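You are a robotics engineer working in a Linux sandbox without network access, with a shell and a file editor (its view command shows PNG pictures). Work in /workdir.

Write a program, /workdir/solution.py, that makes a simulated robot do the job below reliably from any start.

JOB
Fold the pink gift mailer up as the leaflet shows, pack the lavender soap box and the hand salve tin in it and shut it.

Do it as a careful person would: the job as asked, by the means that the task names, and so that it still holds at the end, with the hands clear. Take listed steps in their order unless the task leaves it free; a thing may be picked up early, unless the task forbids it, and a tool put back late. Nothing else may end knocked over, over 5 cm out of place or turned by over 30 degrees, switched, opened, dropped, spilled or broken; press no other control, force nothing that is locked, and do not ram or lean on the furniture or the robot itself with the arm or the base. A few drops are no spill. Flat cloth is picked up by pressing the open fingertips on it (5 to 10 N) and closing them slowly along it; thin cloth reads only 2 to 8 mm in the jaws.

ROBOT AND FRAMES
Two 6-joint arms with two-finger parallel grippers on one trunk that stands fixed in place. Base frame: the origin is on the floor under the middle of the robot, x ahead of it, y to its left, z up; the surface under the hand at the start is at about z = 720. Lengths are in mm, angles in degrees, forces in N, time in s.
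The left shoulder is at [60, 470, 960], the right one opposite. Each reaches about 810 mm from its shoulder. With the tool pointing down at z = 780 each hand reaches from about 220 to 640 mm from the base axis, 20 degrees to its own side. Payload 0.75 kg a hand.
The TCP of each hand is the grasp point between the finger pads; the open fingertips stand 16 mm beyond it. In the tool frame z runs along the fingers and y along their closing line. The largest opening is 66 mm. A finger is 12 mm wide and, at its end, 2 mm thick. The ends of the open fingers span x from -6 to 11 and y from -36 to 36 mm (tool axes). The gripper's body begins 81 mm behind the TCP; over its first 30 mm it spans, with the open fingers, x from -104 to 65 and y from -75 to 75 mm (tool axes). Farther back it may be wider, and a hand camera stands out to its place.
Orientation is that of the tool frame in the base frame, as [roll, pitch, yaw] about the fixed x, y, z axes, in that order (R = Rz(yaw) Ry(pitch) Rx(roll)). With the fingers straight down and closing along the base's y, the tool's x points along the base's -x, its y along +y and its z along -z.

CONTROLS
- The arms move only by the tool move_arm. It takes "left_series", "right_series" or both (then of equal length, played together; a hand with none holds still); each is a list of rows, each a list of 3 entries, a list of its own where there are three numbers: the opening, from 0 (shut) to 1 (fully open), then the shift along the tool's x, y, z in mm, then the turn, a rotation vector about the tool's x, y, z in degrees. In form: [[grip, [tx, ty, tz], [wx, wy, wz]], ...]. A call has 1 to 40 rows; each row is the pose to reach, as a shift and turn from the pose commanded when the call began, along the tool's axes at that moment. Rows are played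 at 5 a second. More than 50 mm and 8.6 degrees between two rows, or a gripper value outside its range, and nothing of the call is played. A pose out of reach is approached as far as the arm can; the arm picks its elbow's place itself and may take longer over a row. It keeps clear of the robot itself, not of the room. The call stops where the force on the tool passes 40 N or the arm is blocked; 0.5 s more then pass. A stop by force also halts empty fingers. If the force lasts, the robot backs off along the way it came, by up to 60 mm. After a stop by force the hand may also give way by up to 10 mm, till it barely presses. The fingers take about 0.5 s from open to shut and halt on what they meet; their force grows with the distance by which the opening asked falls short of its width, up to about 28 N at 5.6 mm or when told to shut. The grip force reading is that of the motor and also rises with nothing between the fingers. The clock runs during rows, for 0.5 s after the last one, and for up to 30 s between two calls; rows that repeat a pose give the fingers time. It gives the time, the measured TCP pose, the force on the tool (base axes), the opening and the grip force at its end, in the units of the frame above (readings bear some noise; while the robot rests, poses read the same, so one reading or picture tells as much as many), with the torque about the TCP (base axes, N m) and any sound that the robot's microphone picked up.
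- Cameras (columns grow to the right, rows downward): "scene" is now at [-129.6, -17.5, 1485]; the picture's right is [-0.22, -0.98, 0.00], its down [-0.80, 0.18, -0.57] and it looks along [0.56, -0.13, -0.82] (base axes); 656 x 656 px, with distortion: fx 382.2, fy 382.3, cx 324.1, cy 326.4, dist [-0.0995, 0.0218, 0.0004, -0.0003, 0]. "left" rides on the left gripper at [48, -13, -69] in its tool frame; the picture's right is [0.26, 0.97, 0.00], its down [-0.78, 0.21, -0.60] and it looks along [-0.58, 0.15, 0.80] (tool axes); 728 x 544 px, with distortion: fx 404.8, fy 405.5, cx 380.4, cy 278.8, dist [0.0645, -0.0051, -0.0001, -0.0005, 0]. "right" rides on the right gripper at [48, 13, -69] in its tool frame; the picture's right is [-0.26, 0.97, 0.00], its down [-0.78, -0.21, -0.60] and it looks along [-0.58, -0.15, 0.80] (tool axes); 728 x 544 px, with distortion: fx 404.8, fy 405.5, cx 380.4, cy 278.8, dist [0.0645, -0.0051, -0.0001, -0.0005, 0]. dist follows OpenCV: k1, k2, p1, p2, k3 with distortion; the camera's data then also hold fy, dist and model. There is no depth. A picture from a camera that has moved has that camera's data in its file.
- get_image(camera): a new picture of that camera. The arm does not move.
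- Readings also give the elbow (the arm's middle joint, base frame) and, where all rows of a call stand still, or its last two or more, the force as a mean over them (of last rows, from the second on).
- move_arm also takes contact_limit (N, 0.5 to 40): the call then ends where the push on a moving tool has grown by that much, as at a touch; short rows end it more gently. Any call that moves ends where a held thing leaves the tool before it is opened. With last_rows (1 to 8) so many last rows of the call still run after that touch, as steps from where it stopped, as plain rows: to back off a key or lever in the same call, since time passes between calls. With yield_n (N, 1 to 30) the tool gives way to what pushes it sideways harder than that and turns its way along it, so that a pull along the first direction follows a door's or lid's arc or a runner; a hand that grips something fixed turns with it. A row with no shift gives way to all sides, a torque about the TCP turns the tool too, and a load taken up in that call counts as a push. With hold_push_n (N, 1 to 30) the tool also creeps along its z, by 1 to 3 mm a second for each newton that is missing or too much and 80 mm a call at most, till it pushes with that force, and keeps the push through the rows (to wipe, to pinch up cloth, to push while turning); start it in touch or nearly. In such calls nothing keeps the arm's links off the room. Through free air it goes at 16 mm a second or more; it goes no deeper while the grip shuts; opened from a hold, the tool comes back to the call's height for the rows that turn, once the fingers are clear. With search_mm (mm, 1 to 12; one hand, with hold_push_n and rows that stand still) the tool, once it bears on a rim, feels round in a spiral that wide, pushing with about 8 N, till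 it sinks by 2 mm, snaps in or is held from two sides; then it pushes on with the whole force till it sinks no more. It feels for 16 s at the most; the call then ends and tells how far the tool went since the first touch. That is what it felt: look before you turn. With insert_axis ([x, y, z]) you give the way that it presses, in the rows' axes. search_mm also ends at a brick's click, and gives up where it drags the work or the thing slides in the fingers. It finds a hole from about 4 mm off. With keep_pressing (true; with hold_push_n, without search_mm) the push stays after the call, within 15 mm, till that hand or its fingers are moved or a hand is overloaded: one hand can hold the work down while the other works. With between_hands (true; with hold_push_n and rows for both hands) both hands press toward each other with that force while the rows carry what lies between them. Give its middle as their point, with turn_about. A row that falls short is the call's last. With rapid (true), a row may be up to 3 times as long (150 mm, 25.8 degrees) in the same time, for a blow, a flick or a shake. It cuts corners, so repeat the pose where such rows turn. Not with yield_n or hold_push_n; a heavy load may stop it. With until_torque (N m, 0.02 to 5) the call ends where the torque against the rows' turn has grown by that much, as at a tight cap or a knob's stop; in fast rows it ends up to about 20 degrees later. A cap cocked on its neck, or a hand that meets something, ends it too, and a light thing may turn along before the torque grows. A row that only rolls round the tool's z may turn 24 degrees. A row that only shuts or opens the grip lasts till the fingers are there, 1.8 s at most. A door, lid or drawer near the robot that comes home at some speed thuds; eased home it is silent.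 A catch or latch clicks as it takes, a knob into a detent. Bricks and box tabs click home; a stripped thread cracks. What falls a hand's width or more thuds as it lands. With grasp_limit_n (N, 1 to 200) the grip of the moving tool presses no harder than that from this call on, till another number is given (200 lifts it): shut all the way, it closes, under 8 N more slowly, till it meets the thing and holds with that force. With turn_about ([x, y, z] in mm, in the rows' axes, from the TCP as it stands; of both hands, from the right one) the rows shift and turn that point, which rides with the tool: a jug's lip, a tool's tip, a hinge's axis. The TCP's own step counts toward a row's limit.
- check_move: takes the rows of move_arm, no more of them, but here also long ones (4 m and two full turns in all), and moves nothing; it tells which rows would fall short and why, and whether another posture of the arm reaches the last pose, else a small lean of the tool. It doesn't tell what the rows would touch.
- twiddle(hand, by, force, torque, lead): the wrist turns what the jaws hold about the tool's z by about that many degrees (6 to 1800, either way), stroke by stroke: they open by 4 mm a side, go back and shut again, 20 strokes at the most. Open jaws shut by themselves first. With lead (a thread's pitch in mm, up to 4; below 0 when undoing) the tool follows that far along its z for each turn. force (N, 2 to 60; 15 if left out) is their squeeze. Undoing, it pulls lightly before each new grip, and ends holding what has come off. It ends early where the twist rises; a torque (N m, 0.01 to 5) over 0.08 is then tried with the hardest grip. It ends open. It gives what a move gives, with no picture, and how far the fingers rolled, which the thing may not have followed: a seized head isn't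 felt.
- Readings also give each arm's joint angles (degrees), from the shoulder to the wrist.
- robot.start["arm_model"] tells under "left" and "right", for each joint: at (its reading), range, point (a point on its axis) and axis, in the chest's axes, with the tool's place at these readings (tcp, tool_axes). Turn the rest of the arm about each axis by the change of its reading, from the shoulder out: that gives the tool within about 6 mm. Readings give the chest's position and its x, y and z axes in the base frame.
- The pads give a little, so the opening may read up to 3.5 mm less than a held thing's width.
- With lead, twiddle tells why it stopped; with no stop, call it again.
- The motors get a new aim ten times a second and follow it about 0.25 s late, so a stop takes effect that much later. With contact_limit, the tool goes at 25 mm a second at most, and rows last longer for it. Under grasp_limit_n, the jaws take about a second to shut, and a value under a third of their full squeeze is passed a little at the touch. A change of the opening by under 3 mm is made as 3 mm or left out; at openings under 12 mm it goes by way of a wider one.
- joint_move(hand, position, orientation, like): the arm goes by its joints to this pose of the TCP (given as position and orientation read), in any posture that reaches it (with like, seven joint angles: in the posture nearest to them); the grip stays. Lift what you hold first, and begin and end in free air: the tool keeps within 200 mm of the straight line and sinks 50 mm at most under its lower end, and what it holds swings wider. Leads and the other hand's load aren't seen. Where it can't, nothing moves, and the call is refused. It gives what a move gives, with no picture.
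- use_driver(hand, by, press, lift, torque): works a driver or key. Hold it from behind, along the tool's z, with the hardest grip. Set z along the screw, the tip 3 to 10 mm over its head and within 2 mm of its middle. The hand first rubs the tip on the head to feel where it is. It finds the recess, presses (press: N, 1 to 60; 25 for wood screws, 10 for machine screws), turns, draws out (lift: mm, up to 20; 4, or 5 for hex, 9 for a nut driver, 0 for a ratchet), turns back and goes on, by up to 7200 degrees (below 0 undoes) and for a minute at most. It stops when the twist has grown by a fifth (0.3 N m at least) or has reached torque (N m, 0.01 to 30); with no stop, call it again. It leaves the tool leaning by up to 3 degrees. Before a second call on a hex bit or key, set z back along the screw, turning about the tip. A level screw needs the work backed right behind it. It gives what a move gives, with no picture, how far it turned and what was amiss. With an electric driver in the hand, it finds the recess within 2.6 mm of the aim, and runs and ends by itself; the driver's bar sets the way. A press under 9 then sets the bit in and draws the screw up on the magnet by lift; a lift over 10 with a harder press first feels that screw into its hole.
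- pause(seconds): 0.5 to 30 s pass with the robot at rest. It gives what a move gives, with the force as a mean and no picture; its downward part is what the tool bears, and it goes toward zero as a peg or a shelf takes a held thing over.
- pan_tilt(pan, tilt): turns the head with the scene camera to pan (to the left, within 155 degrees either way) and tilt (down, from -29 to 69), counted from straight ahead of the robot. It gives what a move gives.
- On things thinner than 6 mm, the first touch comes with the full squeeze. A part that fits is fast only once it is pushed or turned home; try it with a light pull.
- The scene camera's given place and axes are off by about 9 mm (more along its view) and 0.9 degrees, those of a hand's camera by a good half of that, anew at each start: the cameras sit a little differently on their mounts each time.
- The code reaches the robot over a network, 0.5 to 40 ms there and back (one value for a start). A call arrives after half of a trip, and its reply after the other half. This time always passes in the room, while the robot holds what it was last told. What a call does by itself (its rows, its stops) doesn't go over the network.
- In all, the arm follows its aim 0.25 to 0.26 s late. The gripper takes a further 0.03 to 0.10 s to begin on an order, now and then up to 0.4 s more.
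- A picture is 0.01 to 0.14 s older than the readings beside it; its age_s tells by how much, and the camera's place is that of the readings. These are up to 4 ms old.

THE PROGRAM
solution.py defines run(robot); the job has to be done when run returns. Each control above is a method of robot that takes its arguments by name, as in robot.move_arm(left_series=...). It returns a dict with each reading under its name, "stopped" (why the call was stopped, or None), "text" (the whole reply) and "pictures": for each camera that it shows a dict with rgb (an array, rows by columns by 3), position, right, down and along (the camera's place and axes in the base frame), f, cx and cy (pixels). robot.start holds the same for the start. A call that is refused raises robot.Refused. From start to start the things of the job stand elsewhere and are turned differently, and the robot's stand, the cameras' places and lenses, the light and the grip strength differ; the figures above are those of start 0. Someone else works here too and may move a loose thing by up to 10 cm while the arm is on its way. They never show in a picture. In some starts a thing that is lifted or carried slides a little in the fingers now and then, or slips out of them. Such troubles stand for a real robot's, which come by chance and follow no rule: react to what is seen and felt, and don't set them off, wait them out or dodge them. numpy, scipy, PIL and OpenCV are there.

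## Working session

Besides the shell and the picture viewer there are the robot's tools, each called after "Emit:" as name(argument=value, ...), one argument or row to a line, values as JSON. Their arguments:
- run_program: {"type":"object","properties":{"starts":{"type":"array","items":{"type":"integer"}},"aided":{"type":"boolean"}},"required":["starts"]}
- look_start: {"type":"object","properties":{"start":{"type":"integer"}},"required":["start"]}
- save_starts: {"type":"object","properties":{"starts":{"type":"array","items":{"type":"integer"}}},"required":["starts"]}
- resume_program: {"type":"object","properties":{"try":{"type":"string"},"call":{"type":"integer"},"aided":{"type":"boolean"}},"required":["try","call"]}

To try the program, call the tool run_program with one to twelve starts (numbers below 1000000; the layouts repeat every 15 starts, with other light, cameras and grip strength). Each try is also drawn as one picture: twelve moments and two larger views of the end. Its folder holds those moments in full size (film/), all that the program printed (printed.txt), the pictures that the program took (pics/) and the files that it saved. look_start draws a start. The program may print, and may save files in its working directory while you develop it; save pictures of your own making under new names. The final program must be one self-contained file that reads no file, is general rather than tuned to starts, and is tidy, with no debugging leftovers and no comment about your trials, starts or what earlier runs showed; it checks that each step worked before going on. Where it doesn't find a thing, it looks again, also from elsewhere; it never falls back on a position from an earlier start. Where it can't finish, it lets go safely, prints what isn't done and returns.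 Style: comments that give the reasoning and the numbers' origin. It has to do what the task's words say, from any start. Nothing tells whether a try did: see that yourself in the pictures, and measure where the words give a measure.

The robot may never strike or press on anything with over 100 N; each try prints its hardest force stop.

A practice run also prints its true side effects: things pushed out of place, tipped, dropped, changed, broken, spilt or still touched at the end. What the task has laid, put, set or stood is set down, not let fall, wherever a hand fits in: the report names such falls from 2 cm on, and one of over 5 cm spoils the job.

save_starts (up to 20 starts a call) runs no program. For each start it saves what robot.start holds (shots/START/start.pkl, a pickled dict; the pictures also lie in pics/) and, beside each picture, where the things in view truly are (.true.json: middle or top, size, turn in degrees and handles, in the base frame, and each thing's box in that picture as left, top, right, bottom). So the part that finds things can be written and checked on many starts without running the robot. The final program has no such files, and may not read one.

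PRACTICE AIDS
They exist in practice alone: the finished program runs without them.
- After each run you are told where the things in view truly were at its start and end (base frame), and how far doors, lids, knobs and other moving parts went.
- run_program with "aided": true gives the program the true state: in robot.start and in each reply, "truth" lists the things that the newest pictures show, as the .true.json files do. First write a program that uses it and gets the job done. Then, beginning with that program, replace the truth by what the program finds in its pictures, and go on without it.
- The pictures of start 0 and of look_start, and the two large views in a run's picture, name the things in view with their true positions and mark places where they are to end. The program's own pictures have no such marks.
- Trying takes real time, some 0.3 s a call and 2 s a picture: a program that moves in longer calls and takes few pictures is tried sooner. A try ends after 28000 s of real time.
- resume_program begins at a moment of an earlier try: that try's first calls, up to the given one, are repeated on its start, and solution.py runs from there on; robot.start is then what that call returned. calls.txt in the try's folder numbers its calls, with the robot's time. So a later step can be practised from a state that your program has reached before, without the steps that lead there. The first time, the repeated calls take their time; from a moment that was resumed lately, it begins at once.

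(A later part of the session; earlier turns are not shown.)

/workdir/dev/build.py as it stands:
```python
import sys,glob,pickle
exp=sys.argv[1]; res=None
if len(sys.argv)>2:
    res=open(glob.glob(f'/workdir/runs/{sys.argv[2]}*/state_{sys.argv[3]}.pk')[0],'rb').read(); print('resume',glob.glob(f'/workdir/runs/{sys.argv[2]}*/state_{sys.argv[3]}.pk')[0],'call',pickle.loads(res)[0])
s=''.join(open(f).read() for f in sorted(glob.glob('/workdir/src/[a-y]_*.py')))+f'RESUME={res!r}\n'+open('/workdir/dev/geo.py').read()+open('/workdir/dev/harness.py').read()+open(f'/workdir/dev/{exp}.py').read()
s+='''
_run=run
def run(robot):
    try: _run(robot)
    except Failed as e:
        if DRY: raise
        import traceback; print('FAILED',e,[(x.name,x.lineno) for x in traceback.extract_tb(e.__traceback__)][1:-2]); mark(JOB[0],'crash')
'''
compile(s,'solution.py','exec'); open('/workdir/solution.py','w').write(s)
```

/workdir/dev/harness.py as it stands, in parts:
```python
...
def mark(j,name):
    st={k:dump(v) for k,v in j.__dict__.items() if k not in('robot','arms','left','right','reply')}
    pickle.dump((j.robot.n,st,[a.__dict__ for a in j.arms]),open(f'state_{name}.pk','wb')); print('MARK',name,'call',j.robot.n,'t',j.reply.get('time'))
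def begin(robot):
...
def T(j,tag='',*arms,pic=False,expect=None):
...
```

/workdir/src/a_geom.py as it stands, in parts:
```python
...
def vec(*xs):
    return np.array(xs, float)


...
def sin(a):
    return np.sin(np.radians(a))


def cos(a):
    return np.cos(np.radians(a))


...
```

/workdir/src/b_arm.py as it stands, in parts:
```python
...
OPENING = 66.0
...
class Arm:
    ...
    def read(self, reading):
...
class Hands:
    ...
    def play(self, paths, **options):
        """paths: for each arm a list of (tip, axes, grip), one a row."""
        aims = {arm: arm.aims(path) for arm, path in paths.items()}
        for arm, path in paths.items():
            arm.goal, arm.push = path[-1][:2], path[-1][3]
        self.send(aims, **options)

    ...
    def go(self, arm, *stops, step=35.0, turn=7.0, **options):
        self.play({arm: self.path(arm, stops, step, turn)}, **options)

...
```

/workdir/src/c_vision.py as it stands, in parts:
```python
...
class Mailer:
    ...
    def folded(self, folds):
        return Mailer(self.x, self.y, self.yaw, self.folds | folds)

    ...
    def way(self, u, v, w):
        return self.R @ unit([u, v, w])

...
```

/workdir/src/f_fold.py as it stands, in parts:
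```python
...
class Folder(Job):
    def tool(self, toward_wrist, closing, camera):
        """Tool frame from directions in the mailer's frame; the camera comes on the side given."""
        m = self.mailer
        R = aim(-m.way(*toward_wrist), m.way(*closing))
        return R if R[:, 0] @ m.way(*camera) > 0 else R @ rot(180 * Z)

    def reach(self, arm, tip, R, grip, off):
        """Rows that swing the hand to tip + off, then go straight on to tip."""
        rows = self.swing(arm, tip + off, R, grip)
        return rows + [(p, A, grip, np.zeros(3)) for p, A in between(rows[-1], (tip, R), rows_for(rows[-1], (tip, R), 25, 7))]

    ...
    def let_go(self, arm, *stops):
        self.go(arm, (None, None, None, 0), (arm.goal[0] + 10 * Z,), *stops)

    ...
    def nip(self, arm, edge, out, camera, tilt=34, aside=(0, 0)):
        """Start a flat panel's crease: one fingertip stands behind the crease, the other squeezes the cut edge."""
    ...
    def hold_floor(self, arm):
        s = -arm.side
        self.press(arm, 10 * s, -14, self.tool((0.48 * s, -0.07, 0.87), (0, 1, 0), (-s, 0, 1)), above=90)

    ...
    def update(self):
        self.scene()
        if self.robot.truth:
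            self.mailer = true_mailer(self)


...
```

Emit:
resume_program(
  try="runs/038_start5",
  call=121,
  aided=true,
)

```text
start 5: the program ran to its end; ended at 279 s after 20 calls; force stops 1, the hardest at 40 N; side effects: gift mailer is still touched; gift mailer right inner is still touched; picture: runs/040_start5/film.png
truly, at the start (base frame, mm): pink gift mailer middle [302.0, -43.0, 721.0], turned -125.0 degrees; lavender soap box middle [311.0, -372.0, 733.0], turned -88.0 degrees; pink gift mailer inside top [306.0, -45.0, 723.0], turned -125.0 degrees; hand salve tin middle [404.0, -375.0, 732.0], turned -92.0 degrees; pink gift mailer left outer wall middle [374.0, 59.0, 721.0], turned to -0.0 degrees (shut 90.0, open 0.0); pink gift mailer back wall middle [376.0, -95.0, 721.0], turned to -0.0 degrees (shut 90.0, open 0.0); pink gift mailer left back ear middle [442.0, 1.0, 721.0], turned to 0.0 degrees (shut 90.0, open 0.0); pink gift mailer left wall top middle [394.0, 88.0, 721.0], turned to 0.0 degrees (shut 90.0, open 0.0); pink gift mailer front wall middle [229.0, 9.0, 721.0], turned to 0.0 degrees (shut 90.0, open 0.0); pink gift mailer left front ear middle [296.0, 103.0, 721.0], turned to -0.0 degrees (shut 90.0, open 0.0); pink gift mailer left inner wall middle [414.0, 116.0, 721.0], turned to 0.0 degrees (shut 90.0, open 0.0); pink gift mailer left lid wing middle [510.0, -61.0, 721.0], turned to 0.0 degrees (shut 90.0, open 0.0); pink gift mailer lid middle [449.0, -146.0, 721.0], turned to -0.0 degrees (shut 90.0, open 0.0); pink gift mailer right outer wall middle [230.0, -145.0, 721.0], turned to -0.0 degrees (shut 90.0, open 0.0); pink gift mailer right back ear middle [308.0, -189.0, 721.0], turned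 to 0.0 degrees (shut 90.0, open 0.0); outer shower door middle [168.0, -645.0, 944.0], slid to 0.0 (shut 0.0, open 580.0)
truly, at the end (base frame, mm): pink gift mailer middle [391.0, 23.0, 722.0], turned -84.0 degrees; lavender soap box middle [311.0, -372.0, 733.0], turned -88.0 degrees; pink gift mailer inside top [395.0, 23.0, 723.0], turned -84.0 degrees; hand salve tin middle [404.0, -375.0, 732.0], turned -92.0 degrees; pink gift mailer right wall top middle [400.0, -66.0, 785.0], turned to 85.0 degrees (shut 90.0, open 0.0); pink gift mailer right inner wall middle [396.0, -32.0, 787.0], turned to 0.6 degrees (shut 90.0, open 0.0); pink gift mailer front wall middle [329.0, 16.0, 753.0], turned to 84.9 degrees (shut 90.0, open 0.0); pink gift mailer right outer wall middle [400.0, -70.0, 753.0], turned to 91.0 degrees (shut 90.0, open 0.0); pink gift mailer right front ear middle [364.0, -67.0, 754.0], turned to 98.6 degrees (shut 90.0, open 0.0); pink gift mailer back wall middle [452.0, 29.0, 753.0], turned to 84.7 degrees (shut 90.0, open 0.0); pink gift mailer left front ear middle [346.0, 110.0, 754.0], turned to 85.3 degrees (shut 90.0, open 0.0); pink gift mailer right lid wing middle [472.0, -75.0, 842.0], turned to 0.1 degrees (shut 90.0, open 0.0); pink gift mailer left back ear middle [417.0, 120.0, 754.0], turned to 81.5 degrees (shut 90.0, open 0.0); pink gift mailer left outer wall middle [378.0, 147.0, 722.0], turned to 0.1 degrees (shut 90.0, open 0.0); pink gift mailer lid middle [461.0, 30.0, 842.0], turned to -0.3 degrees (shut 90.0, open 0.0); pink gift mailer left wall top middle [374.0, 182.0, 722.0], turned to -0.1 degrees (shut 90.0, open 0.0)
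truly, parts that move: pink gift mailer left outer wall turns from 90 (shut) to 0 (open) degrees: -0 at the start, -0 to 0.1 on the way, 0.1 at the end; pink gift mailer back wall turns from 90 (shut) to 0 (open) degrees: -0 at the start, -0 to 85.1 on the way, 84.7 at the end; pink gift mailer left back ear turns from 90 (shut) to 0 (open) degrees: 0 at the start, 0 to 81.7 on the way, 81.5 at the end; pink gift mailer left wall top turns from 90 (shut) to 0 (open) degrees: 0 at the start, -0.1 to 0 on the way, -0.1 at the end; pink gift mailer front wall turns from 90 (shut) to 0 (open) degrees: 0 at the start, 0 to 85.4 on the way, 84.9 at the end; pink gift mailer left front ear turns from 90 (shut) to 0 (open) degrees: -0 at the start, -0 to 85.5 on the way, 85.3 at the end; pink gift mailer left inner wall turns from 90 (shut) to 0 (open) degrees: 0 at the start, 0 to 0.2 on the way, 0.2 at the end; pink gift mailer left lid wing turns from 90 (shut) to 0 (open) degrees: 0 at the start, 0 to 0 on the way, 0 at the end
[127] nipped: rfe=84 rbe=80 lfe=86 lbe=82 | off [-5.1 -0.6] -0.7 | r miss [-3 -2 -0] F [-2 -0 13] w 64 f-/right outer:1 f-/right top:0 f+/right inner:-1 f+/table:1
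[128] tilted: F=79 rT=8 rI=25 | off [-4.9 -0.6] -0.6 | r miss [-3 -2 -0] F [ 3 -2 15] w 61 f-/right back ear:-4 f-/right front ear:-5 f-/right top:0 f+/right inner:-2
   press left h 0.4 slant -4.2 -> -4.2 F [ 2.6 -3.  12.2]
[138] up: B=77 rbe=85 rO=43 rT=72 rI=44 | off [-3.9 1.9] 1.6 | r miss [11 7 3] F [12 -7 11] w 44 f-/right inner:-0
[139] over: F=85 B=85 rfe=143 rbe=144 rO=82 rT=98 rI=-0 | off [-3.9 1.9] 1.6 | r miss [-8 6 28] F [ 8 -11 28] w 39 f-/right outer:-0 f-/right top:-1 f-/right inner:-1 | l miss [-1 1 -1] F [-4 -1 18] w 0 f+/floor:0 f-/floor:0
[140] cap: rfe=95 rbe=94 rO=91 rT=88 rI=-1 | off [-3.9 1.9] 1.6 | r miss [-16 6 40] F [ 7 -12 32] w 38 f-/right outer:-0 f-/right top:-1 f-/right inner:-1 | l miss [-1 1 -1] F [-2 -1 17] w 0 f+/floor:0 f-/floor:0
MARK cap call 140 t 277.2
   MSG 141 stops so far: 1, the hardest at 40 N
   MSG 141 stopped in row 3 (right hand): the force on the tool passed its limit at 40 N (the readings are from after the stop); the commanded pose is now the measured one
FAILED a move was stopped: stopped in row 3 (right hand): the force on the tool passed its limit at 40 N (the readings are from after the stop); the commanded pose is now the measured one [('run', 1062), ('go', 290)]
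MARK crash call 141 t 278.5
```

```bash
cd /workdir && cat > dev/e16.py <<'E'
def mk(j,arm):
    s, m = -arm.side, j.mailer
    def at(u, w, lean, opening=0.0, force=(0, 0), v=8):
        closing = vec(s * cos(lean), 0, -sin(lean))
        R = j.tool((s * sin(lean), 0, cos(lean)), closing, (0, -1, 0))
        return (m.at(s * u, v, w) + m.way(*closing) * opening / 2, R, opening / OPENING, m.R @ vec(s * force[0], 0, force[1]))
    def cap(lean,d,h=72,force=(0,0),hu=91):
        return at(hu-d*sin(lean),h-d*cos(lean),lean,(95.2-hu+d*sin(lean))/cos(lean),force)
    def shove(phi,r=50,force=0,h=66):
        o=j.left if arm is j.right else j.right
        R=j.tool((-0.53 * s, -0.07, 0.85), (0, 1, 0), (s, 0, 1))
        n=vec(s*cos(phi),0,-sin(phi))
        return m.at(s*(86.4-r*sin(phi)),-26,h-r*cos(phi))-m.way(*n)*(1.35+6*abs(m.way(*n)@R[:,0])),R,0.0,force*m.way(*n)
    return at,cap,shove
def run(robot):
    j=begin(robot); self=j; R,L=j.right,j.left; arm,other=R,L; name='right'; s=1
    j.update(); m=j.mailer
    j.go(L,(m.at(-230,-30,130),))
    j.nip(arm, (224.1 * s, -8), (s, 0), (0, 1, 0), 30)
    j.go(arm, (arm.goal[0] + m.way(s, 0, 1) * 80,))
    j.hold_floor(other); j.update(); m=j.mailer
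    at,cap,shove=mk(j,arm)
    j.play({arm: j.reach(arm, *at(232, 8, 50)[:3], 40 * Z)})
    j.go(arm, at(230, 2, 50), at(220, 2, 50, force=(-2.5, 0)), at(218, 10, 50, force=(-2.5, 0.4)), at(213, 22, 50, force=(-2, 0.4)), step=4)
    arc=lambda a,r,*k:at(93.2+r*cos(a),r*sin(a),*k)
    j.go(arm, arc(20,118,50,0,(-1,.5)),arc(32,115,50,0,(-1,.5)),arc(45,112,50,0,(-1,.5)), step=10)
    T(j,'45',arm,expect={'right outer':35,'right inner':25})
    j.go(arm, arc(60,110,50,0,(-1,.3)),arc(75,108,50,10,(-1,0)),arc(88,104,52,25,(-1,0)), step=10)
    T(j,'up',arm,expect={'right outer':75,'right inner':30},pic=True)
    j.go(arm, at(78, 95, 55, 40),at(68,84,58,50),step=8)
    T(j,'over',arm,other,expect={'right outer':88,'right inner':45,'right top':15},pic=True)
    j.go(arm,at(68,72,60,54), cap(62,21),step=4)
    T(j,'cap',arm,other,expect={'right outer':88,'right inner':100,'right top':15},pic=True); mark(j,'cap')
    for f in (8,14,20,25):
        j.go(arm,cap(62,21,71,(0,-f)),(),())
        T(j,f'press {f}',arm,expect={'right outer':88,'right inner':100,'right top':15},pic=f in(20,30))
    mark(j,'pressed')
    j.let_go(other,(m.at(0,-26,65),shove(65)[1]),shove(75,48))
    for phi in (55,35,15,0):
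        j.go(other,shove(phi+10,48,1),shove(phi,48,1.5),step=6)
        T(j,f'shove {phi}',arm,other,expect={'right outer':90,'right inner':90-phi,'right top':90},pic=phi in(35,0))
    mark(j,'shoved')
E
python3 dev/build.py e16 038 ears && python3 dev/dry.py
```

```text
resume /workdir/runs/038_start5/state_ears.pk call 121
[127] nipped: | r q [ 41 39 98 0 42 -146] f+/right inner:-1 f-/right inner:-0
[128] tilted: | r q [ 52 52 73 -22 78 -126]
   press left h 0.0 slant -4.1 -> -4.1 F [0. 0. 0.]
  DRY body low right [ 416. -218.  722.] 723.0
  DRY body low right [ 415. -215.  722.] 723.0
  DRY body low right [ 415. -211.  722.] 723.0
  DRY body low right [ 415. -208.  722.] 723.0
[137] 45: | r q [ 22 33 110 72 49 -42] f+/right inner:-4 f-/right inner:-1
[138] up: | r q [ 31 35 104 76 46 -36] f+/right inner:-2
[139] over: | r q [ 32 42 102 88 48 -47] f-/right back ear:-3 f-/right outer:-1 f+/right inner:-2 | l q [ 51 44 94 36 21 110] f+/floor:1 f-/floor:1
[140] cap: | r q [ 31 47 101 94 52 -55] f-/right back ear:-3 f-/right outer:1 f+/right inner:-1 | l q [ 51 44 94 36 21 110] f+/floor:1 f-/floor:1
MARK cap call 140 t 41.099999999999994
[141] press 8: | r q [ 31 48 101 94 52 -55] f-/right back ear:-2 f-/right outer:0 f+/right top:1 f+/right inner:-2
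[142] press 14: | r q [ 31 48 101 94 52 -55] f-/right back ear:-2 f-/right outer:0 f+/right top:1 f+/right inner:-2
[143] press 20: | r q [ 31 48 101 94 52 -55] f-/right back ear:-2 f-/right outer:0 f+/right top:1 f+/right inner:-2
[144] press 25: | r q [ 31 48 101 94 52 -55] f-/right back ear:-2 f-/right outer:0 f+/right top:1 f+/right inner:-2
MARK pressed call 144 t 45.5
[146] shove 55: | r q [ 31 48 101 94 52 -55] f-/right back ear:-2 f-/right outer:1 | l q [ 55 45 85 28 24 123]
[147] shove 35: | r q [ 31 48 101 94 52 -55] f-/right back ear:-2 f-/right outer:1 f+/OTHER f-:18 | l q [ 56 48 82 27 24 124] f+/right inner:1 f-/right inner:1 f-/OTHER f+:18
[148] shove 15: | r q [ 31 48 101 94 52 -55] f-/right back ear:-2 f-/right outer:1 f+/OTHER f-:13 | l q [ 57 50 78 25 25 127] f+/right inner:1 f-/right inner:1 f-/OTHER f+:15
[149] shove 0: | r q [ 31 48 101 94 52 -55] f-/right back ear:-2 f-/right outer:1 f+/OTHER f-:10 | l q [ 57 52 74 23 26 130] f+/right inner:-0 f-/right inner:0 f-/OTHER f+:6
MARK shoved call 149 t 52.599999999999994
dry ok, time 53
```

```bash
cd /workdir && sed -i 's/at(232, 8, 50)/at(232, 8, 45)/; s/at(230, 2, 50), at(220, 2, 50,/at(230, 2, 45), at(220, 2, 45,/; s/at(218, 10, 50/at(218, 10, 45/; s/at(213, 22, 50/at(213, 22, 48/' dev/e16.py && python3 dev/build.py e16 038 ears && python3 dev/dry.py -q
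```

```text
resume /workdir/runs/038_start5/state_ears.pk call 121
   press left h 0.0 slant -4.1 -> -4.1 F [0. 0. 0.]
MARK cap call 140 t 41.5
MARK pressed call 144 t 45.900000000000006
MARK shoved call 149 t 53.0
dry ok, time 53
```

Emit:
resume_program(
  try="runs/038_start5",
  call=121,
  aided=true,
)

```text
start 5: the program ran to its end; ended at 291 s after 28 calls; force stops 0; side effects: gift mailer right side is still touched; gift mailer right roll is still touched; gift mailer right inner is still touched; picture: runs/041_start5/film.png
truly, at the start (base frame, mm): pink gift mailer middle [302.0, -43.0, 721.0], turned -125.0 degrees; lavender soap box middle [311.0, -372.0, 733.0], turned -88.0 degrees; pink gift mailer inside top [306.0, -45.0, 723.0], turned -125.0 degrees; hand salve tin middle [404.0, -375.0, 732.0], turned -92.0 degrees; pink gift mailer left outer wall middle [374.0, 59.0, 721.0], turned to -0.0 degrees (shut 90.0, open 0.0); pink gift mailer back wall middle [376.0, -95.0, 721.0], turned to -0.0 degrees (shut 90.0, open 0.0); pink gift mailer left back ear middle [442.0, 1.0, 721.0], turned to 0.0 degrees (shut 90.0, open 0.0); pink gift mailer left wall top middle [394.0, 88.0, 721.0], turned to 0.0 degrees (shut 90.0, open 0.0); pink gift mailer front wall middle [229.0, 9.0, 721.0], turned to 0.0 degrees (shut 90.0, open 0.0); pink gift mailer left front ear middle [296.0, 103.0, 721.0], turned to -0.0 degrees (shut 90.0, open 0.0); pink gift mailer left inner wall middle [414.0, 116.0, 721.0], turned to 0.0 degrees (shut 90.0, open 0.0); pink gift mailer left lid wing middle [510.0, -61.0, 721.0], turned to 0.0 degrees (shut 90.0, open 0.0); pink gift mailer lid middle [449.0, -146.0, 721.0], turned to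 -0.0 degrees (shut 90.0, open 0.0); pink gift mailer right outer wall middle [230.0, -145.0, 721.0], turned to -0.0 degrees (shut 90.0, open 0.0); pink gift mailer right back ear middle [308.0, -189.0, 721.0], turned to 0.0 degrees (shut 90.0, open 0.0); outer shower door middle [168.0, -645.0, 944.0], slid to 0.0 (shut 0.0, open 580.0)
truly, at the end (base frame, mm): pink gift mailer middle [387.0, 9.0, 722.0], turned -83.0 degrees; lavender soap box middle [311.0, -372.0, 733.0], turned -88.0 degrees; pink gift mailer inside top [391.0, 9.0, 723.0], turned -83.0 degrees; hand salve tin middle [404.0, -375.0, 732.0], turned -92.0 degrees; pink gift mailer right outer wall middle [398.0, -85.0, 753.0], turned to 89.1 degrees (shut 90.0, open 0.0); pink gift mailer right inner wall middle [396.0, -70.0, 759.0], turned to 104.3 degrees (shut 90.0, open 0.0); pink gift mailer right wall top middle [398.0, -82.0, 786.0], turned to 58.7 degrees (shut 90.0, open 0.0); pink gift mailer front wall middle [323.0, 1.0, 752.0], turned to 80.2 degrees (shut 90.0, open 0.0); pink gift mailer back wall middle [451.0, 16.0, 753.0], turned to 80.2 degrees (shut 90.0, open 0.0); pink gift mailer right lid wing middle [479.0, -87.0, 841.0], turned to 0.1 degrees (shut 90.0, open 0.0); pink gift mailer lid middle [466.0, 18.0, 840.0], turned to -0.3 degrees (shut 90.0, open 0.0); pink gift mailer left front ear middle [336.0, 100.0, 756.0], turned to 73.6 degrees (shut 90.0, open 0.0); pink gift mailer left back ear middle [414.0, 106.0, 756.0], turned to 81.5 degrees (shut 90.0, open 0.0); pink gift mailer left outer wall middle [372.0, 133.0, 722.0], turned to 0.0 degrees (shut 90.0, open 0.0); pink gift mailer tuck flap middle [481.0, 20.0, 924.0], turned to -0.0 degrees (shut 90.0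, open 0.0); pink gift mailer left lid wing middle [454.0, 123.0, 841.0], turned to 0.0 degrees (shut 90.0, open 0.0)
truly, parts that move: pink gift mailer left outer wall turns from 90 (shut) to 0 (open) degrees: -0 at the start, -0 to -0 on the way, 0 at the end; pink gift mailer back wall turns from 90 (shut) to 0 (open) degrees: -0 at the start, -0 to 80.2 on the way, 80.2 at the end; pink gift mailer left back ear turns from 90 (shut) to 0 (open) degrees: 0 at the start, 0 to 81.7 on the way, 81.5 at the end; pink gift mailer left wall top turns from 90 (shut) to 0 (open) degrees: 0 at the start, -0.1 to 0 on the way, -0.1 at the end; pink gift mailer front wall turns from 90 (shut) to 0 (open) degrees: 0 at the start, 0 to 80.2 on the way, 80.2 at the end; pink gift mailer left front ear turns from 90 (shut) to 0 (open) degrees: -0 at the start, -0 to 85.5 on the way, 73.6 at the end; pink gift mailer left inner wall turns from 90 (shut) to 0 (open) degrees: 0 at the start, 0 to 0.2 on the way, 0.2 at the end; pink gift mailer left lid wing turns from 90 (shut) to 0 (open) degrees: 0 at the start, 0 to 0 on the way, 0 at the end
[127] nipped: rfe=84 rbe=80 lfe=86 lbe=82 | off [-4.1 -0.7] -0.7 | r miss [-3 -2 -0] F [-2 -0 13] w 65 f-/right outer:-0 f-/right top:-0 f+/right inner:-2 f+/table:0
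[128] tilted: F=79 rT=11 rI=22 | off [-4.2 -0.7] -0.7 | r miss [-4 -2 0] F [ 3 -3 15] w 64 f-/right back ear:-5 f-/right front ear:-6 f-/right outer:0 f-/right top:0 f+/right inner:-2
   press left h 0.3 slant -4.3 -> -3.9 F [ 0.8  0.4 15.2]
[137] 45: B=77 rO=31 rT=16 rI=20 | off [0. 0.2] 0.3 | r miss [-1 -0 1] F [ 2 -1 -3] w 0 f+/right inner:-1
[138] up: rfe=87 rbe=87 rO=80 rT=12 rI=16 | off [0. 0.2] 0.3 | r miss [-1 -0 -1] F [ 1 -3 2] w 25 f+/right inner:-0
[139] over: rfe=94 rbe=93 rO=91 rT=27 rI=24 | off [0. 0.2] 0.3 | r miss [-1 3 4] F [ 3 -3 6] w 51 f-/right outer:-0 f+/right inner:-0 | l miss [ 1 -0 -0] F [-2 0 17] w 0 f+/floor:1 f-/floor:1
[140] cap: rbe=97 rT=61 | off [0. 0.2] 0.3 | r miss [-1 5 7] F [ 3 -3 7] w 49 f-/right outer:0 f+/right inner:-0 | l miss [ 1 -0 -0] F [-2 -0 16] w 0 f+/floor:1 f-/floor:1
MARK cap call 140 t 278.5
[141] press 8: rfe=93 rbe=95 rO=89 rT=65 rI=40 | off [0. 0.2] 0.3 | r miss [1 5 3] F [-0 -1 9] w 49 f-/right outer:1 f+/right inner:-0
[142] press 14: rbe=94 rT=60 rI=58 | off [0. 0.2] 0.3 | r miss [ 2 5 -0] F [-1 0 13] w 50 f+/right top:0 f+/right inner:-0
[143] press 20: rI=60 | off [0. 0.2] 0.3 | r miss [ 2 6 -1] F [ 0 -1 21] w 51 f+/right top:-0 f+/right inner:-0
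[144] press 25: B=78 rfe=95 rbe=95 rO=90 rT=62 rI=62 | off [0. 0.2] 0.3 | r miss [ 2 5 -2] F [ 0 -1 28] w 52 f+/right top:-0 f+/right inner:-0
MARK pressed call 144 t 283.6
[146] shove 55: rfe=89 rbe=89 rO=88 rT=65 rI=69 | off [0. 0.2] 0.3 | r miss [ 2 5 -5] F [-3 -0 23] w 52 f+/right top:-1 f+/right inner:-1 | l miss [ 1 -2 -2] F [-4 -2 1] w 0
[147] shove 35: B=79 rT=62 rI=84 | off [0. 0.2] 0.3 | r miss [ 2 5 -6] F [-2 1 24] w 52 f+/right top:-2 f+/right inner:-2 | l miss [ 1 -1 1] F [-7 -3 5] w 0 f+/right inner:-0 f-/right inner:-0
[148] shove 15: F=80 rO=89 rT=60 rI=98 | off [ 4.2 -0.7] 1.6 | r miss [ 3 5 -7] F [-1 -0 23] w 51 f-/right outer:1 f+/right top:-3 f+/right inner:-3 | l miss [ 0 -0 3] F [-12 -5 6] w 0 f+/right inner:0 f-/right inner:0 f-/OTHER f+:19
[149] shove 0: B=80 lfe=74 rI=104 | off [ 6.2 -2.6] 2.5 | r miss [ 4 5 -8] F [-1 -0 23] w 52 f-/right outer:-0 f+/right top:-3 f+/right inner:-3 f+/OTHER f-:13 | l miss [-6 5 -1] F [-13 -3 7] w 0 f+/right inner:0 f-/right inner:0 d405/left front ear:-0 f-/OTHER f+:14
MARK shoved call 149 t 291.2
```

```bash
cd /workdir && python3 - <<'E'
s=open('dev/e16.py').read()
s=s[:s.index('def run')]+'''def run(robot):
    j=begin(robot); self=j; R,L=j.right,j.left; arm,other=R,L; name='right'; s=1
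    j.update(); m=j.mailer
    if DRY: j.mailer=m=m.folded({'right outer':88,'right inner':60,'right top':60})
    at,cap,shove=mk(j,arm)
    j.go(arm,cap(62,21,71,(0,-5)))
    A=j.tool((-sin(62),0,cos(62)),(0,1,0),(0,0,1))
    j.let_go(other,(m.at(-30,-14,90),),(m.at(-80,0,85),A,1.0))
    j.go(other,(m.at(-78,0,69),),(None,None,None,-4*Z),step=4)
    T(j,'on ears',arm,other,pic=True)
    for g in (56,46,38):
        j.go(other,(m.at(-78,0,np.interp(g,(40,66),(63,69))),None,g/66,-5*Z))
        T(j,f'drawn {g}',other)
    for f in (10,18):
        j.go(arm,cap(62,21,67,(0,-f)),(),())
        T(j,f'press {f}',arm,pic=f==18)
    mark(j,'pressed')
    j.let_go(other,(m.at(-60,-10,85),None,0.0),(m.at(0,-26,70),shove(65)[1]),shove(75,48))
    T(j,'free',arm,other)
    for phi in (55,35,15,0):
        j.go(other,shove(phi+10,48,1),shove(phi,48,1.5),step=6)
        T(j,f'shove {phi}',arm,other,expect={'right outer':90,'right inner':90-phi,'right top':90},pic=phi in(35,0))
    mark(j,'shoved')
'''
open('dev/e17.py','w').write(s)
E
python3 dev/build.py e17 041 cap && python3 dev/dry.py
```

```text
resume /workdir/runs/041_start5/state_cap.pk call 140
  DRY big joint step left [ -3.   0.   5.  24.   2. -26.] [ 43.  30. 109.  73.  27.  69.]
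[144] on ears: | r q [ 31 47 102 95 52 -56] f-/right back ear:-2 f-/right outer:0 f+/right inner:0 | l q [ 32 38 116 106 50 27] f-/left back ear:-0 f+/left front ear:-0
[145] drawn 56: | l q [ 32 39 116 106 50 26] f-/left back ear:-1 f+/left front ear:-1
[146] drawn 46: | l q [ 32 39 116 106 50 26] f-/left back ear:-1 f+/left front ear:-1
[147] drawn 38: | l q [ 32 40 116 107 50 26] f-/left back ear:-1 f+/left front ear:-1
[148] press 10: | r q [ 31 48 101 96 52 -56] f-/right back ear:-2 f-/right outer:1 f+/right top:-2 f+/right inner:-3
[149] press 18: | r q [ 31 48 101 96 52 -56] f-/right back ear:-2 f-/right outer:1 f+/right top:-2 f+/right inner:-3
MARK pressed call 149 t 10.799999999999999
  DRY big joint step left [  3.   2.  -6. -25.   1.  26.] [ 52.  35.  97.  34.  24. 113.]
[150] free: | r q [ 31 48 101 96 52 -56] f-/right back ear:-2 f-/right outer:1 f+/right top:-2 f+/right inner:-3 | l q [ 55 42 87 28 25 122]
[151] shove 55: | r q [ 31 48 101 96 52 -56] f-/right back ear:-2 f-/right outer:1 f+/right top:-1 f+/right inner:-1 | l q [ 55 44 86 29 24 121]
[152] shove 35: | r q [ 31 48 101 96 52 -56] f-/right back ear:-2 f-/right outer:1 f+/right top:-1 f+/right inner:-1 f+/OTHER f-:19 | l q [ 56 47 83 28 24 122] f+/right inner:1 f-/right inner:1 f-/OTHER f+:20
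[153] shove 15: | r q [ 31 48 101 96 52 -56] f-/right back ear:-2 f-/right outer:1 f+/right top:-1 f+/right inner:-1 f+/OTHER f-:14 | l q [ 56 50 79 26 25 125] f+/right inner:1 f-/right inner:1 f-/OTHER f+:15
[154] shove 0: | r q [ 31 48 101 96 52 -56] f-/right back ear:-2 f-/right outer:1 f+/right top:-1 f+/right inner:-1 f+/OTHER f-:11 | l q [ 57 52 76 24 26 128] f+/right inner:-0 f-/right inner:0 f-/OTHER f+:9
MARK shoved call 154 t 18.700000000000003
dry ok, time 19
```

Emit:
resume_program(
  try="runs/041_start5",
  call=140,
  aided=true,
)

```text
start 5: the program ran to its end; ended at 299 s after 14 calls; force stops 0; side effects: gift mailer right roll is still touched; gift mailer right inner is still touched; picture: runs/042_start5/film.png
truly, at the start (base frame, mm): pink gift mailer middle [302.0, -43.0, 721.0], turned -125.0 degrees; lavender soap box middle [311.0, -372.0, 733.0], turned -88.0 degrees; pink gift mailer inside top [306.0, -45.0, 723.0], turned -125.0 degrees; hand salve tin middle [404.0, -375.0, 732.0], turned -92.0 degrees; pink gift mailer left outer wall middle [374.0, 59.0, 721.0], turned to -0.0 degrees (shut 90.0, open 0.0); pink gift mailer back wall middle [376.0, -95.0, 721.0], turned to -0.0 degrees (shut 90.0, open 0.0); pink gift mailer left back ear middle [442.0, 1.0, 721.0], turned to 0.0 degrees (shut 90.0, open 0.0); pink gift mailer left wall top middle [394.0, 88.0, 721.0], turned to 0.0 degrees (shut 90.0, open 0.0); pink gift mailer front wall middle [229.0, 9.0, 721.0], turned to 0.0 degrees (shut 90.0, open 0.0); pink gift mailer left front ear middle [296.0, 103.0, 721.0], turned to -0.0 degrees (shut 90.0, open 0.0); pink gift mailer left inner wall middle [414.0, 116.0, 721.0], turned to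 0.0 degrees (shut 90.0, open 0.0); pink gift mailer left lid wing middle [510.0, -61.0, 721.0], turned to 0.0 degrees (shut 90.0, open 0.0); pink gift mailer lid middle [449.0, -146.0, 721.0], turned to -0.0 degrees (shut 90.0, open 0.0); pink gift mailer right outer wall middle [230.0, -145.0, 721.0], turned to -0.0 degrees (shut 90.0, open 0.0); pink gift mailer right back ear middle [308.0, -189.0, 721.0], turned to 0.0 degrees (shut 90.0, open 0.0); outer shower door middle [168.0, -645.0, 944.0], slid to 0.0 (shut 0.0, open 580.0)
truly, at the end (base frame, mm): pink gift mailer middle [388.0, 14.0, 722.0], turned -85.0 degrees; lavender soap box middle [311.0, -372.0, 733.0], turned -88.0 degrees; hand salve tin middle [404.0, -375.0, 732.0], turned -92.0 degrees; pink gift mailer right outer wall middle [397.0, -79.0, 753.0], turned to 89.3 degrees (shut 90.0, open 0.0); pink gift mailer right inner wall middle [396.0, -68.0, 756.0], turned to 100.8 degrees (shut 90.0, open 0.0); pink gift mailer right wall top middle [397.0, -76.0, 786.0], turned to 70.9 degrees (shut 90.0, open 0.0); pink gift mailer front wall middle [325.0, 9.0, 752.0], turned to 81.9 degrees (shut 90.0, open 0.0); pink gift mailer right lid wing middle [474.0, -84.0, 841.0], turned to 0.1 degrees (shut 90.0, open 0.0); pink gift mailer back wall middle [451.0, 20.0, 753.0], turned to 81.9 degrees (shut 90.0, open 0.0); pink gift mailer lid middle [464.0, 21.0, 841.0], turned to -0.3 degrees (shut 90.0, open 0.0); pink gift mailer left front ear middle [342.0, 104.0, 755.0], turned to 82.6 degrees (shut 90.0, open 0.0); pink gift mailer left back ear middle [417.0, 111.0, 755.0], turned to 81.8 degrees (shut 90.0, open 0.0); pink gift mailer left outer wall middle [377.0, 139.0, 722.0], turned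 to 0.0 degrees (shut 90.0, open 0.0); pink gift mailer tuck flap middle [477.0, 23.0, 925.0], turned to -0.0 degrees (shut 90.0, open 0.0); pink gift mailer left lid wing middle [455.0, 126.0, 841.0], turned to 0.0 degrees (shut 90.0, open 0.0); pink gift mailer left wall top middle [374.0, 174.0, 722.0], turned to -0.1 degrees (shut 90.0, open 0.0)
truly, parts that move: pink gift mailer left outer wall turns from 90 (shut) to 0 (open) degrees: -0 at the start, -0 to -0 on the way, 0 at the end; pink gift mailer back wall turns from 90 (shut) to 0 (open) degrees: -0 at the start, -0 to 81.9 on the way, 81.9 at the end; pink gift mailer left back ear turns from 90 (shut) to 0 (open) degrees: 0 at the start, 0 to 85 on the way, 81.8 at the end; pink gift mailer left wall top turns from 90 (shut) to 0 (open) degrees: 0 at the start, -0.1 to 0 on the way, -0.1 at the end; pink gift mailer front wall turns from 90 (shut) to 0 (open) degrees: 0 at the start, 0 to 81.9 on the way, 81.9 at the end; pink gift mailer left front ear turns from 90 (shut) to 0 (open) degrees: -0 at the start, -0 to 87.4 on the way, 82.6 at the end; pink gift mailer left inner wall turns from 90 (shut) to 0 (open) degrees: 0 at the start, 0 to 0.2 on the way, 0.2 at the end; pink gift mailer left lid wing turns from 90 (shut) to 0 (open) degrees: 0 at the start, 0 to 0 on the way, 0 at the end
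[144] on ears: F=80 B=78 rfe=94 rbe=96 lfe=85 lbe=82 rO=89 rT=68 rI=30 | off [0. 0.] 0.0 | r miss [-0 4 4] F [-1 0 8] w 49 f-/right outer:1 f+/right inner:-0 | l miss [-1 -0 -2] F [-3 -1 8] w 66 f-/left back ear:-2 f+/left front ear:-2
[145] drawn 56: rfe=93 lfe=87 lbe=84 | off [0. 0.] 0.0 | l miss [-1 -0 -2] F [-2 -1 10] w 55 f-/left back ear:-1 f+/left front ear:-2
[146] drawn 46: lfe=86 rT=69 | off [0. 0.] 0.0 | l miss [-0 0 -1] F [-3 -1 7] w 46 f-/left back ear:-1 f+/left front ear:-2
[147] drawn 38: F=81 B=79 rbe=95 rT=71 | off [0. 0.] 0.0 | l miss [-0 -0 -1] F [-2 -2 8] w 37 f-/left back ear:-1 f+/left front ear:-2
[148] press 10: rT=68 rI=51 | off [0. 0.] 0.0 | r miss [1 4 3] F [-0 -0 14] w 50 f+/right top:0 f+/right inner:-0
[149] press 18: rfe=95 rbe=96 lbe=85 rO=91 rI=52 | off [0. 0.] 0.0 | r miss [0 5 2] F [ 1 -2 22] w 51 f+/right top:-0 f+/right inner:-0
MARK pressed call 149 t 290.3
[150] free: B=81 rfe=97 lbe=82 rT=71 | off [0. 0.] 0.0 | r miss [-0 5 1] F [-1 -2 21] w 51 f+/right top:-0 f+/right inner:-0 | l miss [-2 -2 -1] F [-4 -1 1] w 0
[151] shove 55: rI=54 | off [0. 0.] 0.0 | r miss [-0 5 1] F [-2 -2 19] w 51 f+/right top:-1 f+/right inner:-1 | l miss [-1 -1 -1] F [-5 -1 2] w 0 f+/right inner:1 f-/right inner:1
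[152] shove 35: rfe=92 rbe=92 rO=90 rI=75 | off [0. 0.] 0.0 | r miss [ 0 5 -1] F [ 0 -2 19] w 51 f+/right top:-2 f+/right inner:-2 | l miss [ 1 -1 1] F [-7 -3 4] w 0 f+/right inner:1 f-/right inner:1
[153] shove 15: rfe=89 rbe=89 lfe=84 rO=89 rI=91 | off [0. 0.] 0.0 | r miss [ 1 5 -1] F [-1 -0 18] w 51 f+/right top:-2 f+/right inner:-2 f+/OTHER f-:18 | l miss [-3 1 -1] F [-8 -2 4] w 0 f+/right inner:1 f-/OTHER f+:19
[154] shove 0: F=82 B=82 lfe=83 rI=101 | off [ 0.7 -0.9] 0.7 | r miss [ 1 5 -2] F [ 1 -1 18] w 51 f+/right top:-2 f+/right inner:-2 f+/OTHER f-:10 | l miss [-6 6 -4] F [-8 -1 3] w 0 f+/right inner:1 f-/right inner:1 d405/left front ear:-1 f-/OTHER f+:11
MARK shoved call 154 t 299.0
```

```bash
cd /workdir && python3 - <<'E'
s=open('dev/e16.py').read()
s=s[:s.index('def run')]+'''def run(robot):
    j=begin(robot); self=j; R,L=j.right,j.left; arm,other=R,L; name='right'; s=1
    j.update(); m=j.mailer
    A=j.tool((-sin(62),0,cos(62)),(0,1,0),(0,0,1))
    j.play({other:j.reach(other,m.at(-78,0,78),A,1.0,m.way(-1,0,1)*40)})
    j.go(other,(m.at(-78,0,69),),(None,None,None,-4*Z),step=4)
    T(j,'on ears',other,pic=True)
    for g in (56,46,38):
        j.go(other,(m.at(-78,0,np.interp(g,(40,66),(63,69))),None,g/66,-5*Z))
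        T(j,f'drawn {g}',other)
    j.go(other,(None,None,None,-10*Z))
    j.nip(arm, (224.1 * s, -8), (s, 0), (0, 1, 0), 30)
    j.go(arm, (arm.goal[0] + m.way(s, 0, 1) * 80,))
    j.let_go(other,(m.at(-80,-10,100),None,0.0))
    j.hold_floor(other); j.update(); m=j.mailer
    T(j,'held',other)
    at,cap,shove=mk(j,arm)
    j.play({arm: j.reach(arm, *at(232, 8, 45)[:3], 40 * Z)})
    j.go(arm, at(230, 2, 45), at(220, 2, 45, force=(-2.5, 0)), at(218, 10, 45, force=(-2.5, 0.4)), at(213, 22, 48, force=(-2, 0.4)), step=4)
    arc=lambda a,r,*k:at(93.2+r*cos(a),r*sin(a),*k)
    j.go(arm, arc(20,118,50,0,(-1,.5)),arc(32,115,50,0,(-1,.5)),arc(45,112,50,0,(-1,.5)),arc(60,110,50,0,(-1,.3)),arc(75,108,50,10,(-1,0)),arc(88,104,52,25,(-1,0)), step=10)
    T(j,'up',arm,expect={'right outer':75,'right inner':30},pic=True)
    j.go(arm, at(78, 95, 55, 40),at(68,84,58,50),step=8)
    T(j,'over',arm,other,expect={'right outer':88,'right inner':45,'right top':15},pic=True); mark(j,'over')
    j.go(arm,at(68,72,60,54), cap(62,21),step=4)
    T(j,'cap',arm,other,expect={'right outer':88,'right inner':100,'right top':15},pic=True); mark(j,'cap')
    for f in (8,16):
        j.go(arm,cap(62,21,68,(0,-f)),(),())
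        T(j,f'press {f}',arm,expect={'right outer':88,'right inner':100,'right top':15},pic=f in(20,30))
    mark(j,'pressed')
    j.let_go(other,(m.at(0,-26,65),shove(65)[1]),shove(75,48))
    for phi in (35,15,0):
        j.go(other,shove(phi+20,48,1),shove(phi+10,48,1),shove(phi,48,1.5),step=6)
        T(j,f'shove {phi}',arm,other,expect={'right outer':90,'right inner':90-phi,'right top':90},pic=phi in(35,0))
    mark(j,'shoved')
    for f in (4,7):
        j.go(other,shove(0,48,f),(),()); T(j,f'home {f}',arm,other)
'''
s=s.replace("(-0.53 * s, -0.07, 0.85)","(-0.48 * s, -0.07, 0.87)").replace(",-26,h-r",",-22,h-r")
open('dev/e17.py','w').write(s)
E
python3 dev/build.py e17 038 ears && python3 dev/dry.py | cut -c1-200 | head -12
```

```text
resume /workdir/runs/038_start5/state_ears.pk call 121
[124] on ears: | l q [ 33 38 116 107 49 26] f-/left back ear:-0 f+/left front ear:-0
[125] drawn 56: | l q [ 33 39 116 107 50 26] f-/left back ear:-1 f+/left front ear:-1
[126] drawn 46: | l q [ 33 39 116 108 50 26] f-/left back ear:-1 f+/left front ear:-1
[127] drawn 38: | l q [ 33 40 116 108 50 25] f-/left back ear:-1 f+/left front ear:-1
[132] nipped: | r q [ 41 39 98 0 42 -146] f+/right inner:-1 f-/right inner:-0
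[133] tilted: | r q [ 52 52 73 -22 78 -126]
   press left h 0.0 slant -4.1 -> -4.1 F [0. 0. 0.]
[140] held: | l q [ 51 44 94 36 21 110] f+/floor:1 f-/floor:1
[143] up: | r q [ 31 35 104 76 46 -36] f+/right inner:-2
[144] over: | r q [ 32 42 102 88 48 -47] f-/right back ear:-3 f-/right outer:-1 f+/right inner:-2 | l q [ 51 44 94 36 21 110] f+/floor:1 f-/floor:1
MARK over call 144 t 46.900000000000006
[145] cap: | r q [ 31 47 101 94 52 -55] f-/right back ear:-3 f-/right outer:1 f+/right inner:-1 | l q [ 51 44 94 36 21 110] f+/floor:1 f-/floor:1
```

Emit:
resume_program(
  try="runs/038_start5",
  call=121,
  aided=true,
)

```text
start 5: the program ran to its end; ended at 298 s after 32 calls; force stops 0; side effects: gift mailer right side is still touched; gift mailer right inner is still touched; gift mailer left front ear is still touched; picture: runs/043_start5/film.png
truly, at the start (base frame, mm): pink gift mailer middle [302.0, -43.0, 721.0], turned -125.0 degrees; lavender soap box middle [311.0, -372.0, 733.0], turned -88.0 degrees; pink gift mailer inside top [306.0, -45.0, 723.0], turned -125.0 degrees; hand salve tin middle [404.0, -375.0, 732.0], turned -92.0 degrees; pink gift mailer left outer wall middle [374.0, 59.0, 721.0], turned to -0.0 degrees (shut 90.0, open 0.0); pink gift mailer back wall middle [376.0, -95.0, 721.0], turned to -0.0 degrees (shut 90.0, open 0.0); pink gift mailer left back ear middle [442.0, 1.0, 721.0], turned to 0.0 degrees (shut 90.0, open 0.0); pink gift mailer left wall top middle [394.0, 88.0, 721.0], turned to 0.0 degrees (shut 90.0, open 0.0); pink gift mailer front wall middle [229.0, 9.0, 721.0], turned to 0.0 degrees (shut 90.0, open 0.0); pink gift mailer left front ear middle [296.0, 103.0, 721.0],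 turned to -0.0 degrees (shut 90.0, open 0.0); pink gift mailer left inner wall middle [414.0, 116.0, 721.0], turned to 0.0 degrees (shut 90.0, open 0.0); pink gift mailer left lid wing middle [510.0, -61.0, 721.0], turned to 0.0 degrees (shut 90.0, open 0.0); pink gift mailer lid middle [449.0, -146.0, 721.0], turned to -0.0 degrees (shut 90.0, open 0.0); pink gift mailer right outer wall middle [230.0, -145.0, 721.0], turned to -0.0 degrees (shut 90.0, open 0.0); pink gift mailer right back ear middle [308.0, -189.0, 721.0], turned to 0.0 degrees (shut 90.0, open 0.0); outer shower door middle [168.0, -645.0, 944.0], slid to 0.0 (shut 0.0, open 580.0)
truly, at the end (base frame, mm): pink gift mailer middle [380.0, -4.0, 746.0], turned -77.0 degrees; lavender soap box middle [311.0, -372.0, 733.0], turned -88.0 degrees; hand salve tin middle [404.0, -375.0, 732.0], turned -92.0 degrees; pink gift mailer right outer wall middle [403.0, -100.0, 752.0], turned to 89.4 degrees (shut 90.0, open 0.0); pink gift mailer right inner wall middle [400.0, -90.0, 759.0], turned to 104.6 degrees (shut 90.0, open 0.0); pink gift mailer right wall top middle [404.0, -106.0, 784.0], turned to 64.9 degrees (shut 90.0, open 0.0); pink gift mailer front wall middle [320.0, -27.0, 776.0], turned to 81.7 degrees (shut 90.0, open 0.0); pink gift mailer back wall middle [444.0, 3.0, 776.0], turned to 81.6 degrees (shut 90.0, open 0.0); pink gift mailer right lid wing middle [486.0, -116.0, 834.0], turned to 0.1 degrees (shut 90.0, open 0.0); pink gift mailer lid middle [462.0, -17.0, 861.0], turned to -0.6 degrees (shut 90.0, open 0.0); pink gift mailer left front ear middle [318.0, 76.0, 805.0], turned to 54.8 degrees (shut 90.0, open 0.0); pink gift mailer left back ear middle [398.0, 84.0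, 803.0], turned to 81.6 degrees (shut 90.0, open 0.0); pink gift mailer left outer wall middle [352.0, 113.0, 779.0], turned to -0.3 degrees (shut 90.0, open 0.0); pink gift mailer tuck flap middle [481.0, -35.0, 942.0], turned to -0.0 degrees (shut 90.0, open 0.0); pink gift mailer left lid wing middle [439.0, 82.0, 889.0], turned to 0.0 degrees (shut 90.0, open 0.0); pink gift mailer left wall top middle [344.0, 146.0, 788.0], turned to -0.1 degrees (shut 90.0, open 0.0)
truly, parts that move: pink gift mailer left outer wall turns from 90 (shut) to 0 (open) degrees: -0 at the start, -0.3 to 0.1 on the way, -0.3 at the end; pink gift mailer back wall turns from 90 (shut) to 0 (open) degrees: -0 at the start, -0 to 81.6 on the way, 81.6 at the end; pink gift mailer left back ear turns from 90 (shut) to 0 (open) degrees: 0 at the start, 0 to 84.2 on the way, 81.6 at the end; pink gift mailer left wall top turns from 90 (shut) to 0 (open) degrees: 0 at the start, -0.1 to 0 on the way, -0.1 at the end; pink gift mailer front wall turns from 90 (shut) to 0 (open) degrees: 0 at the start, 0 to 82.7 on the way, 81.7 at the end; pink gift mailer left front ear turns from 90 (shut) to 0 (open) degrees: -0 at the start, -0 to 89 on the way, 54.8 at the end; pink gift mailer left inner wall turns from 90 (shut) to 0 (open) degrees: 0 at the start, 0 to 0.2 on the way, 0.2 at the end; pink gift mailer left lid wing turns from 90 (shut) to 0 (open) degrees: 0 at the start, 0 to 0 on the way, 0 at the end
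 -0.0 | r miss [ 0 -1 0] F [ 5 -4 18] w 63 f-/right back ear:-6 f-/right front ear:-6 f-/right outer:1 f-/right top:1 f+/right inner:-2
   press left h 0.2 slant -4.4 -> -4.1 F [ 0.7  0.6 15.3]
[140] held: F=82 lfe=86 lbe=82 rT=0 rI=5 | off [0. 0.] 0.0 | l miss [-0 1 -0] F [-1 1 15] w 0 f+/floor:1 f-/floor:1 rail/front:1
[143] up: B=78 rfe=87 rbe=87 rO=79 rT=11 rI=16 | off [-0.8 0.1] 0.1 | r miss [-0 -0 0] F [ 3 -3 2] w 25 f+/right inner:0
[144] over: rfe=94 rbe=93 rO=91 rT=27 rI=25 | off [-0.8 0.1] 0.1 | r miss [-1 2 5] F [ 3 -2 6] w 51 f-/right outer:0 f+/right inner:0 | l miss [-0 1 -0] F [-2 0 17] w 0 f+/floor:1 f-/floor:1 rail/front:1
MARK over call 144 t 282.7
[145] cap: rfe=89 rO=88 rT=66 | off [-0.8 0.1] 0.1 | r miss [-0 4 6] F [ 1 -3 7] w 49 f-/right outer:-0 f+/right inner:-1 | l miss [-0 1 -0] F [-2 -0 17] w 0 f+/floor:1 f-/floor:1 rail/front:1
MARK cap call 145 t 284.9
[146] press 8: rbe=91 rI=53 | off [-0.8 0.1] 0.1 | r miss [1 4 3] F [-0 1 10] w 49 f+/right top:0 f+/right inner:-1
[147] press 16: rI=56 | off [-0.8 0.1] 0.1 | r miss [2 5 1] F [ 0 -3 17] w 51 f+/right top:0 f+/right inner:0
MARK pressed call 147 t 287.5
[149] shove 35: B=80 rbe=89 rT=65 rI=79 | off [-0.8 0.1] 0.1 | r miss [ 2 5 -1] F [-2 -0 16] w 51 f+/right top:-2 f+/right inner:-2 f+/OTHER f-:19 | l miss [-1 -1 1] F [-7 -4 3] w 0 f+/right inner:-0 f-/right inner:0
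[150] shove 15: rT=63 rI=95 | off [ 4.4 -3. ] 2.7 tilt 1 z 722.0 | r miss [ 3 4 -3] F [-0 -0 15] w 50 f-/right outer:1 f+/right top:-3 f+/right inner:-3 f+/OTHER f-:14 | l miss [-0 1 1] F [-6 -2 3] w 0 f+/right inner:0 f-/right inner:1 f-/OTHER f+:14
[151] shove 0: B=81 rI=102 | off [ 5.6 -4.7] 3.8 tilt 1 z 723.0 | r miss [ 4 4 -4] F [ 1 -1 15] w 51 f-/right outer:1 f+/right top:-3 f+/right inner:-3 f+/OTHER f-:8 | l miss [-5 5 -1] F [-10 -4 3] w 0 f+/right inner:0 f-/right inner:0 f-/OTHER f+:9
MARK shoved call 151 t 294.9
[152] home 4: lfe=75 rO=89 rT=64 rI=105 | off [ 8.6 -7.7] 5.6 tilt 5 z 729.0 | r miss [ 6 5 -6] F [ 2 0 13] w 50 f+/right outer:0 f-/right outer:-0 f+/right top:-5 f+/right inner:-5 f+/OTHER f-:8 | l miss [ 4 -1 3] F [-9 -2 3] w 0 f+/right inner:-1 f-/right inner:-0 f-/OTHER f+:12
[153] home 7: lfe=55 rT=65 | off [ 15.2 -11.2] 8.6 tilt 15 z 746.0 | r miss [ 10 4 -14] F [-1 2 5] w 49 f-/floor:-2 f+/right back ear:-2 f+/right outer:-5 f-/right outer:-2 f+/right top:-8 f+/right inner:-7 f+/OTHER f-:15 f-/table:0 | l miss [ 16 -16 7] F [-5 -2 2] w 0 f+/right inner:-2 f-/right inner:-2 f-/OTHER f+:14
```

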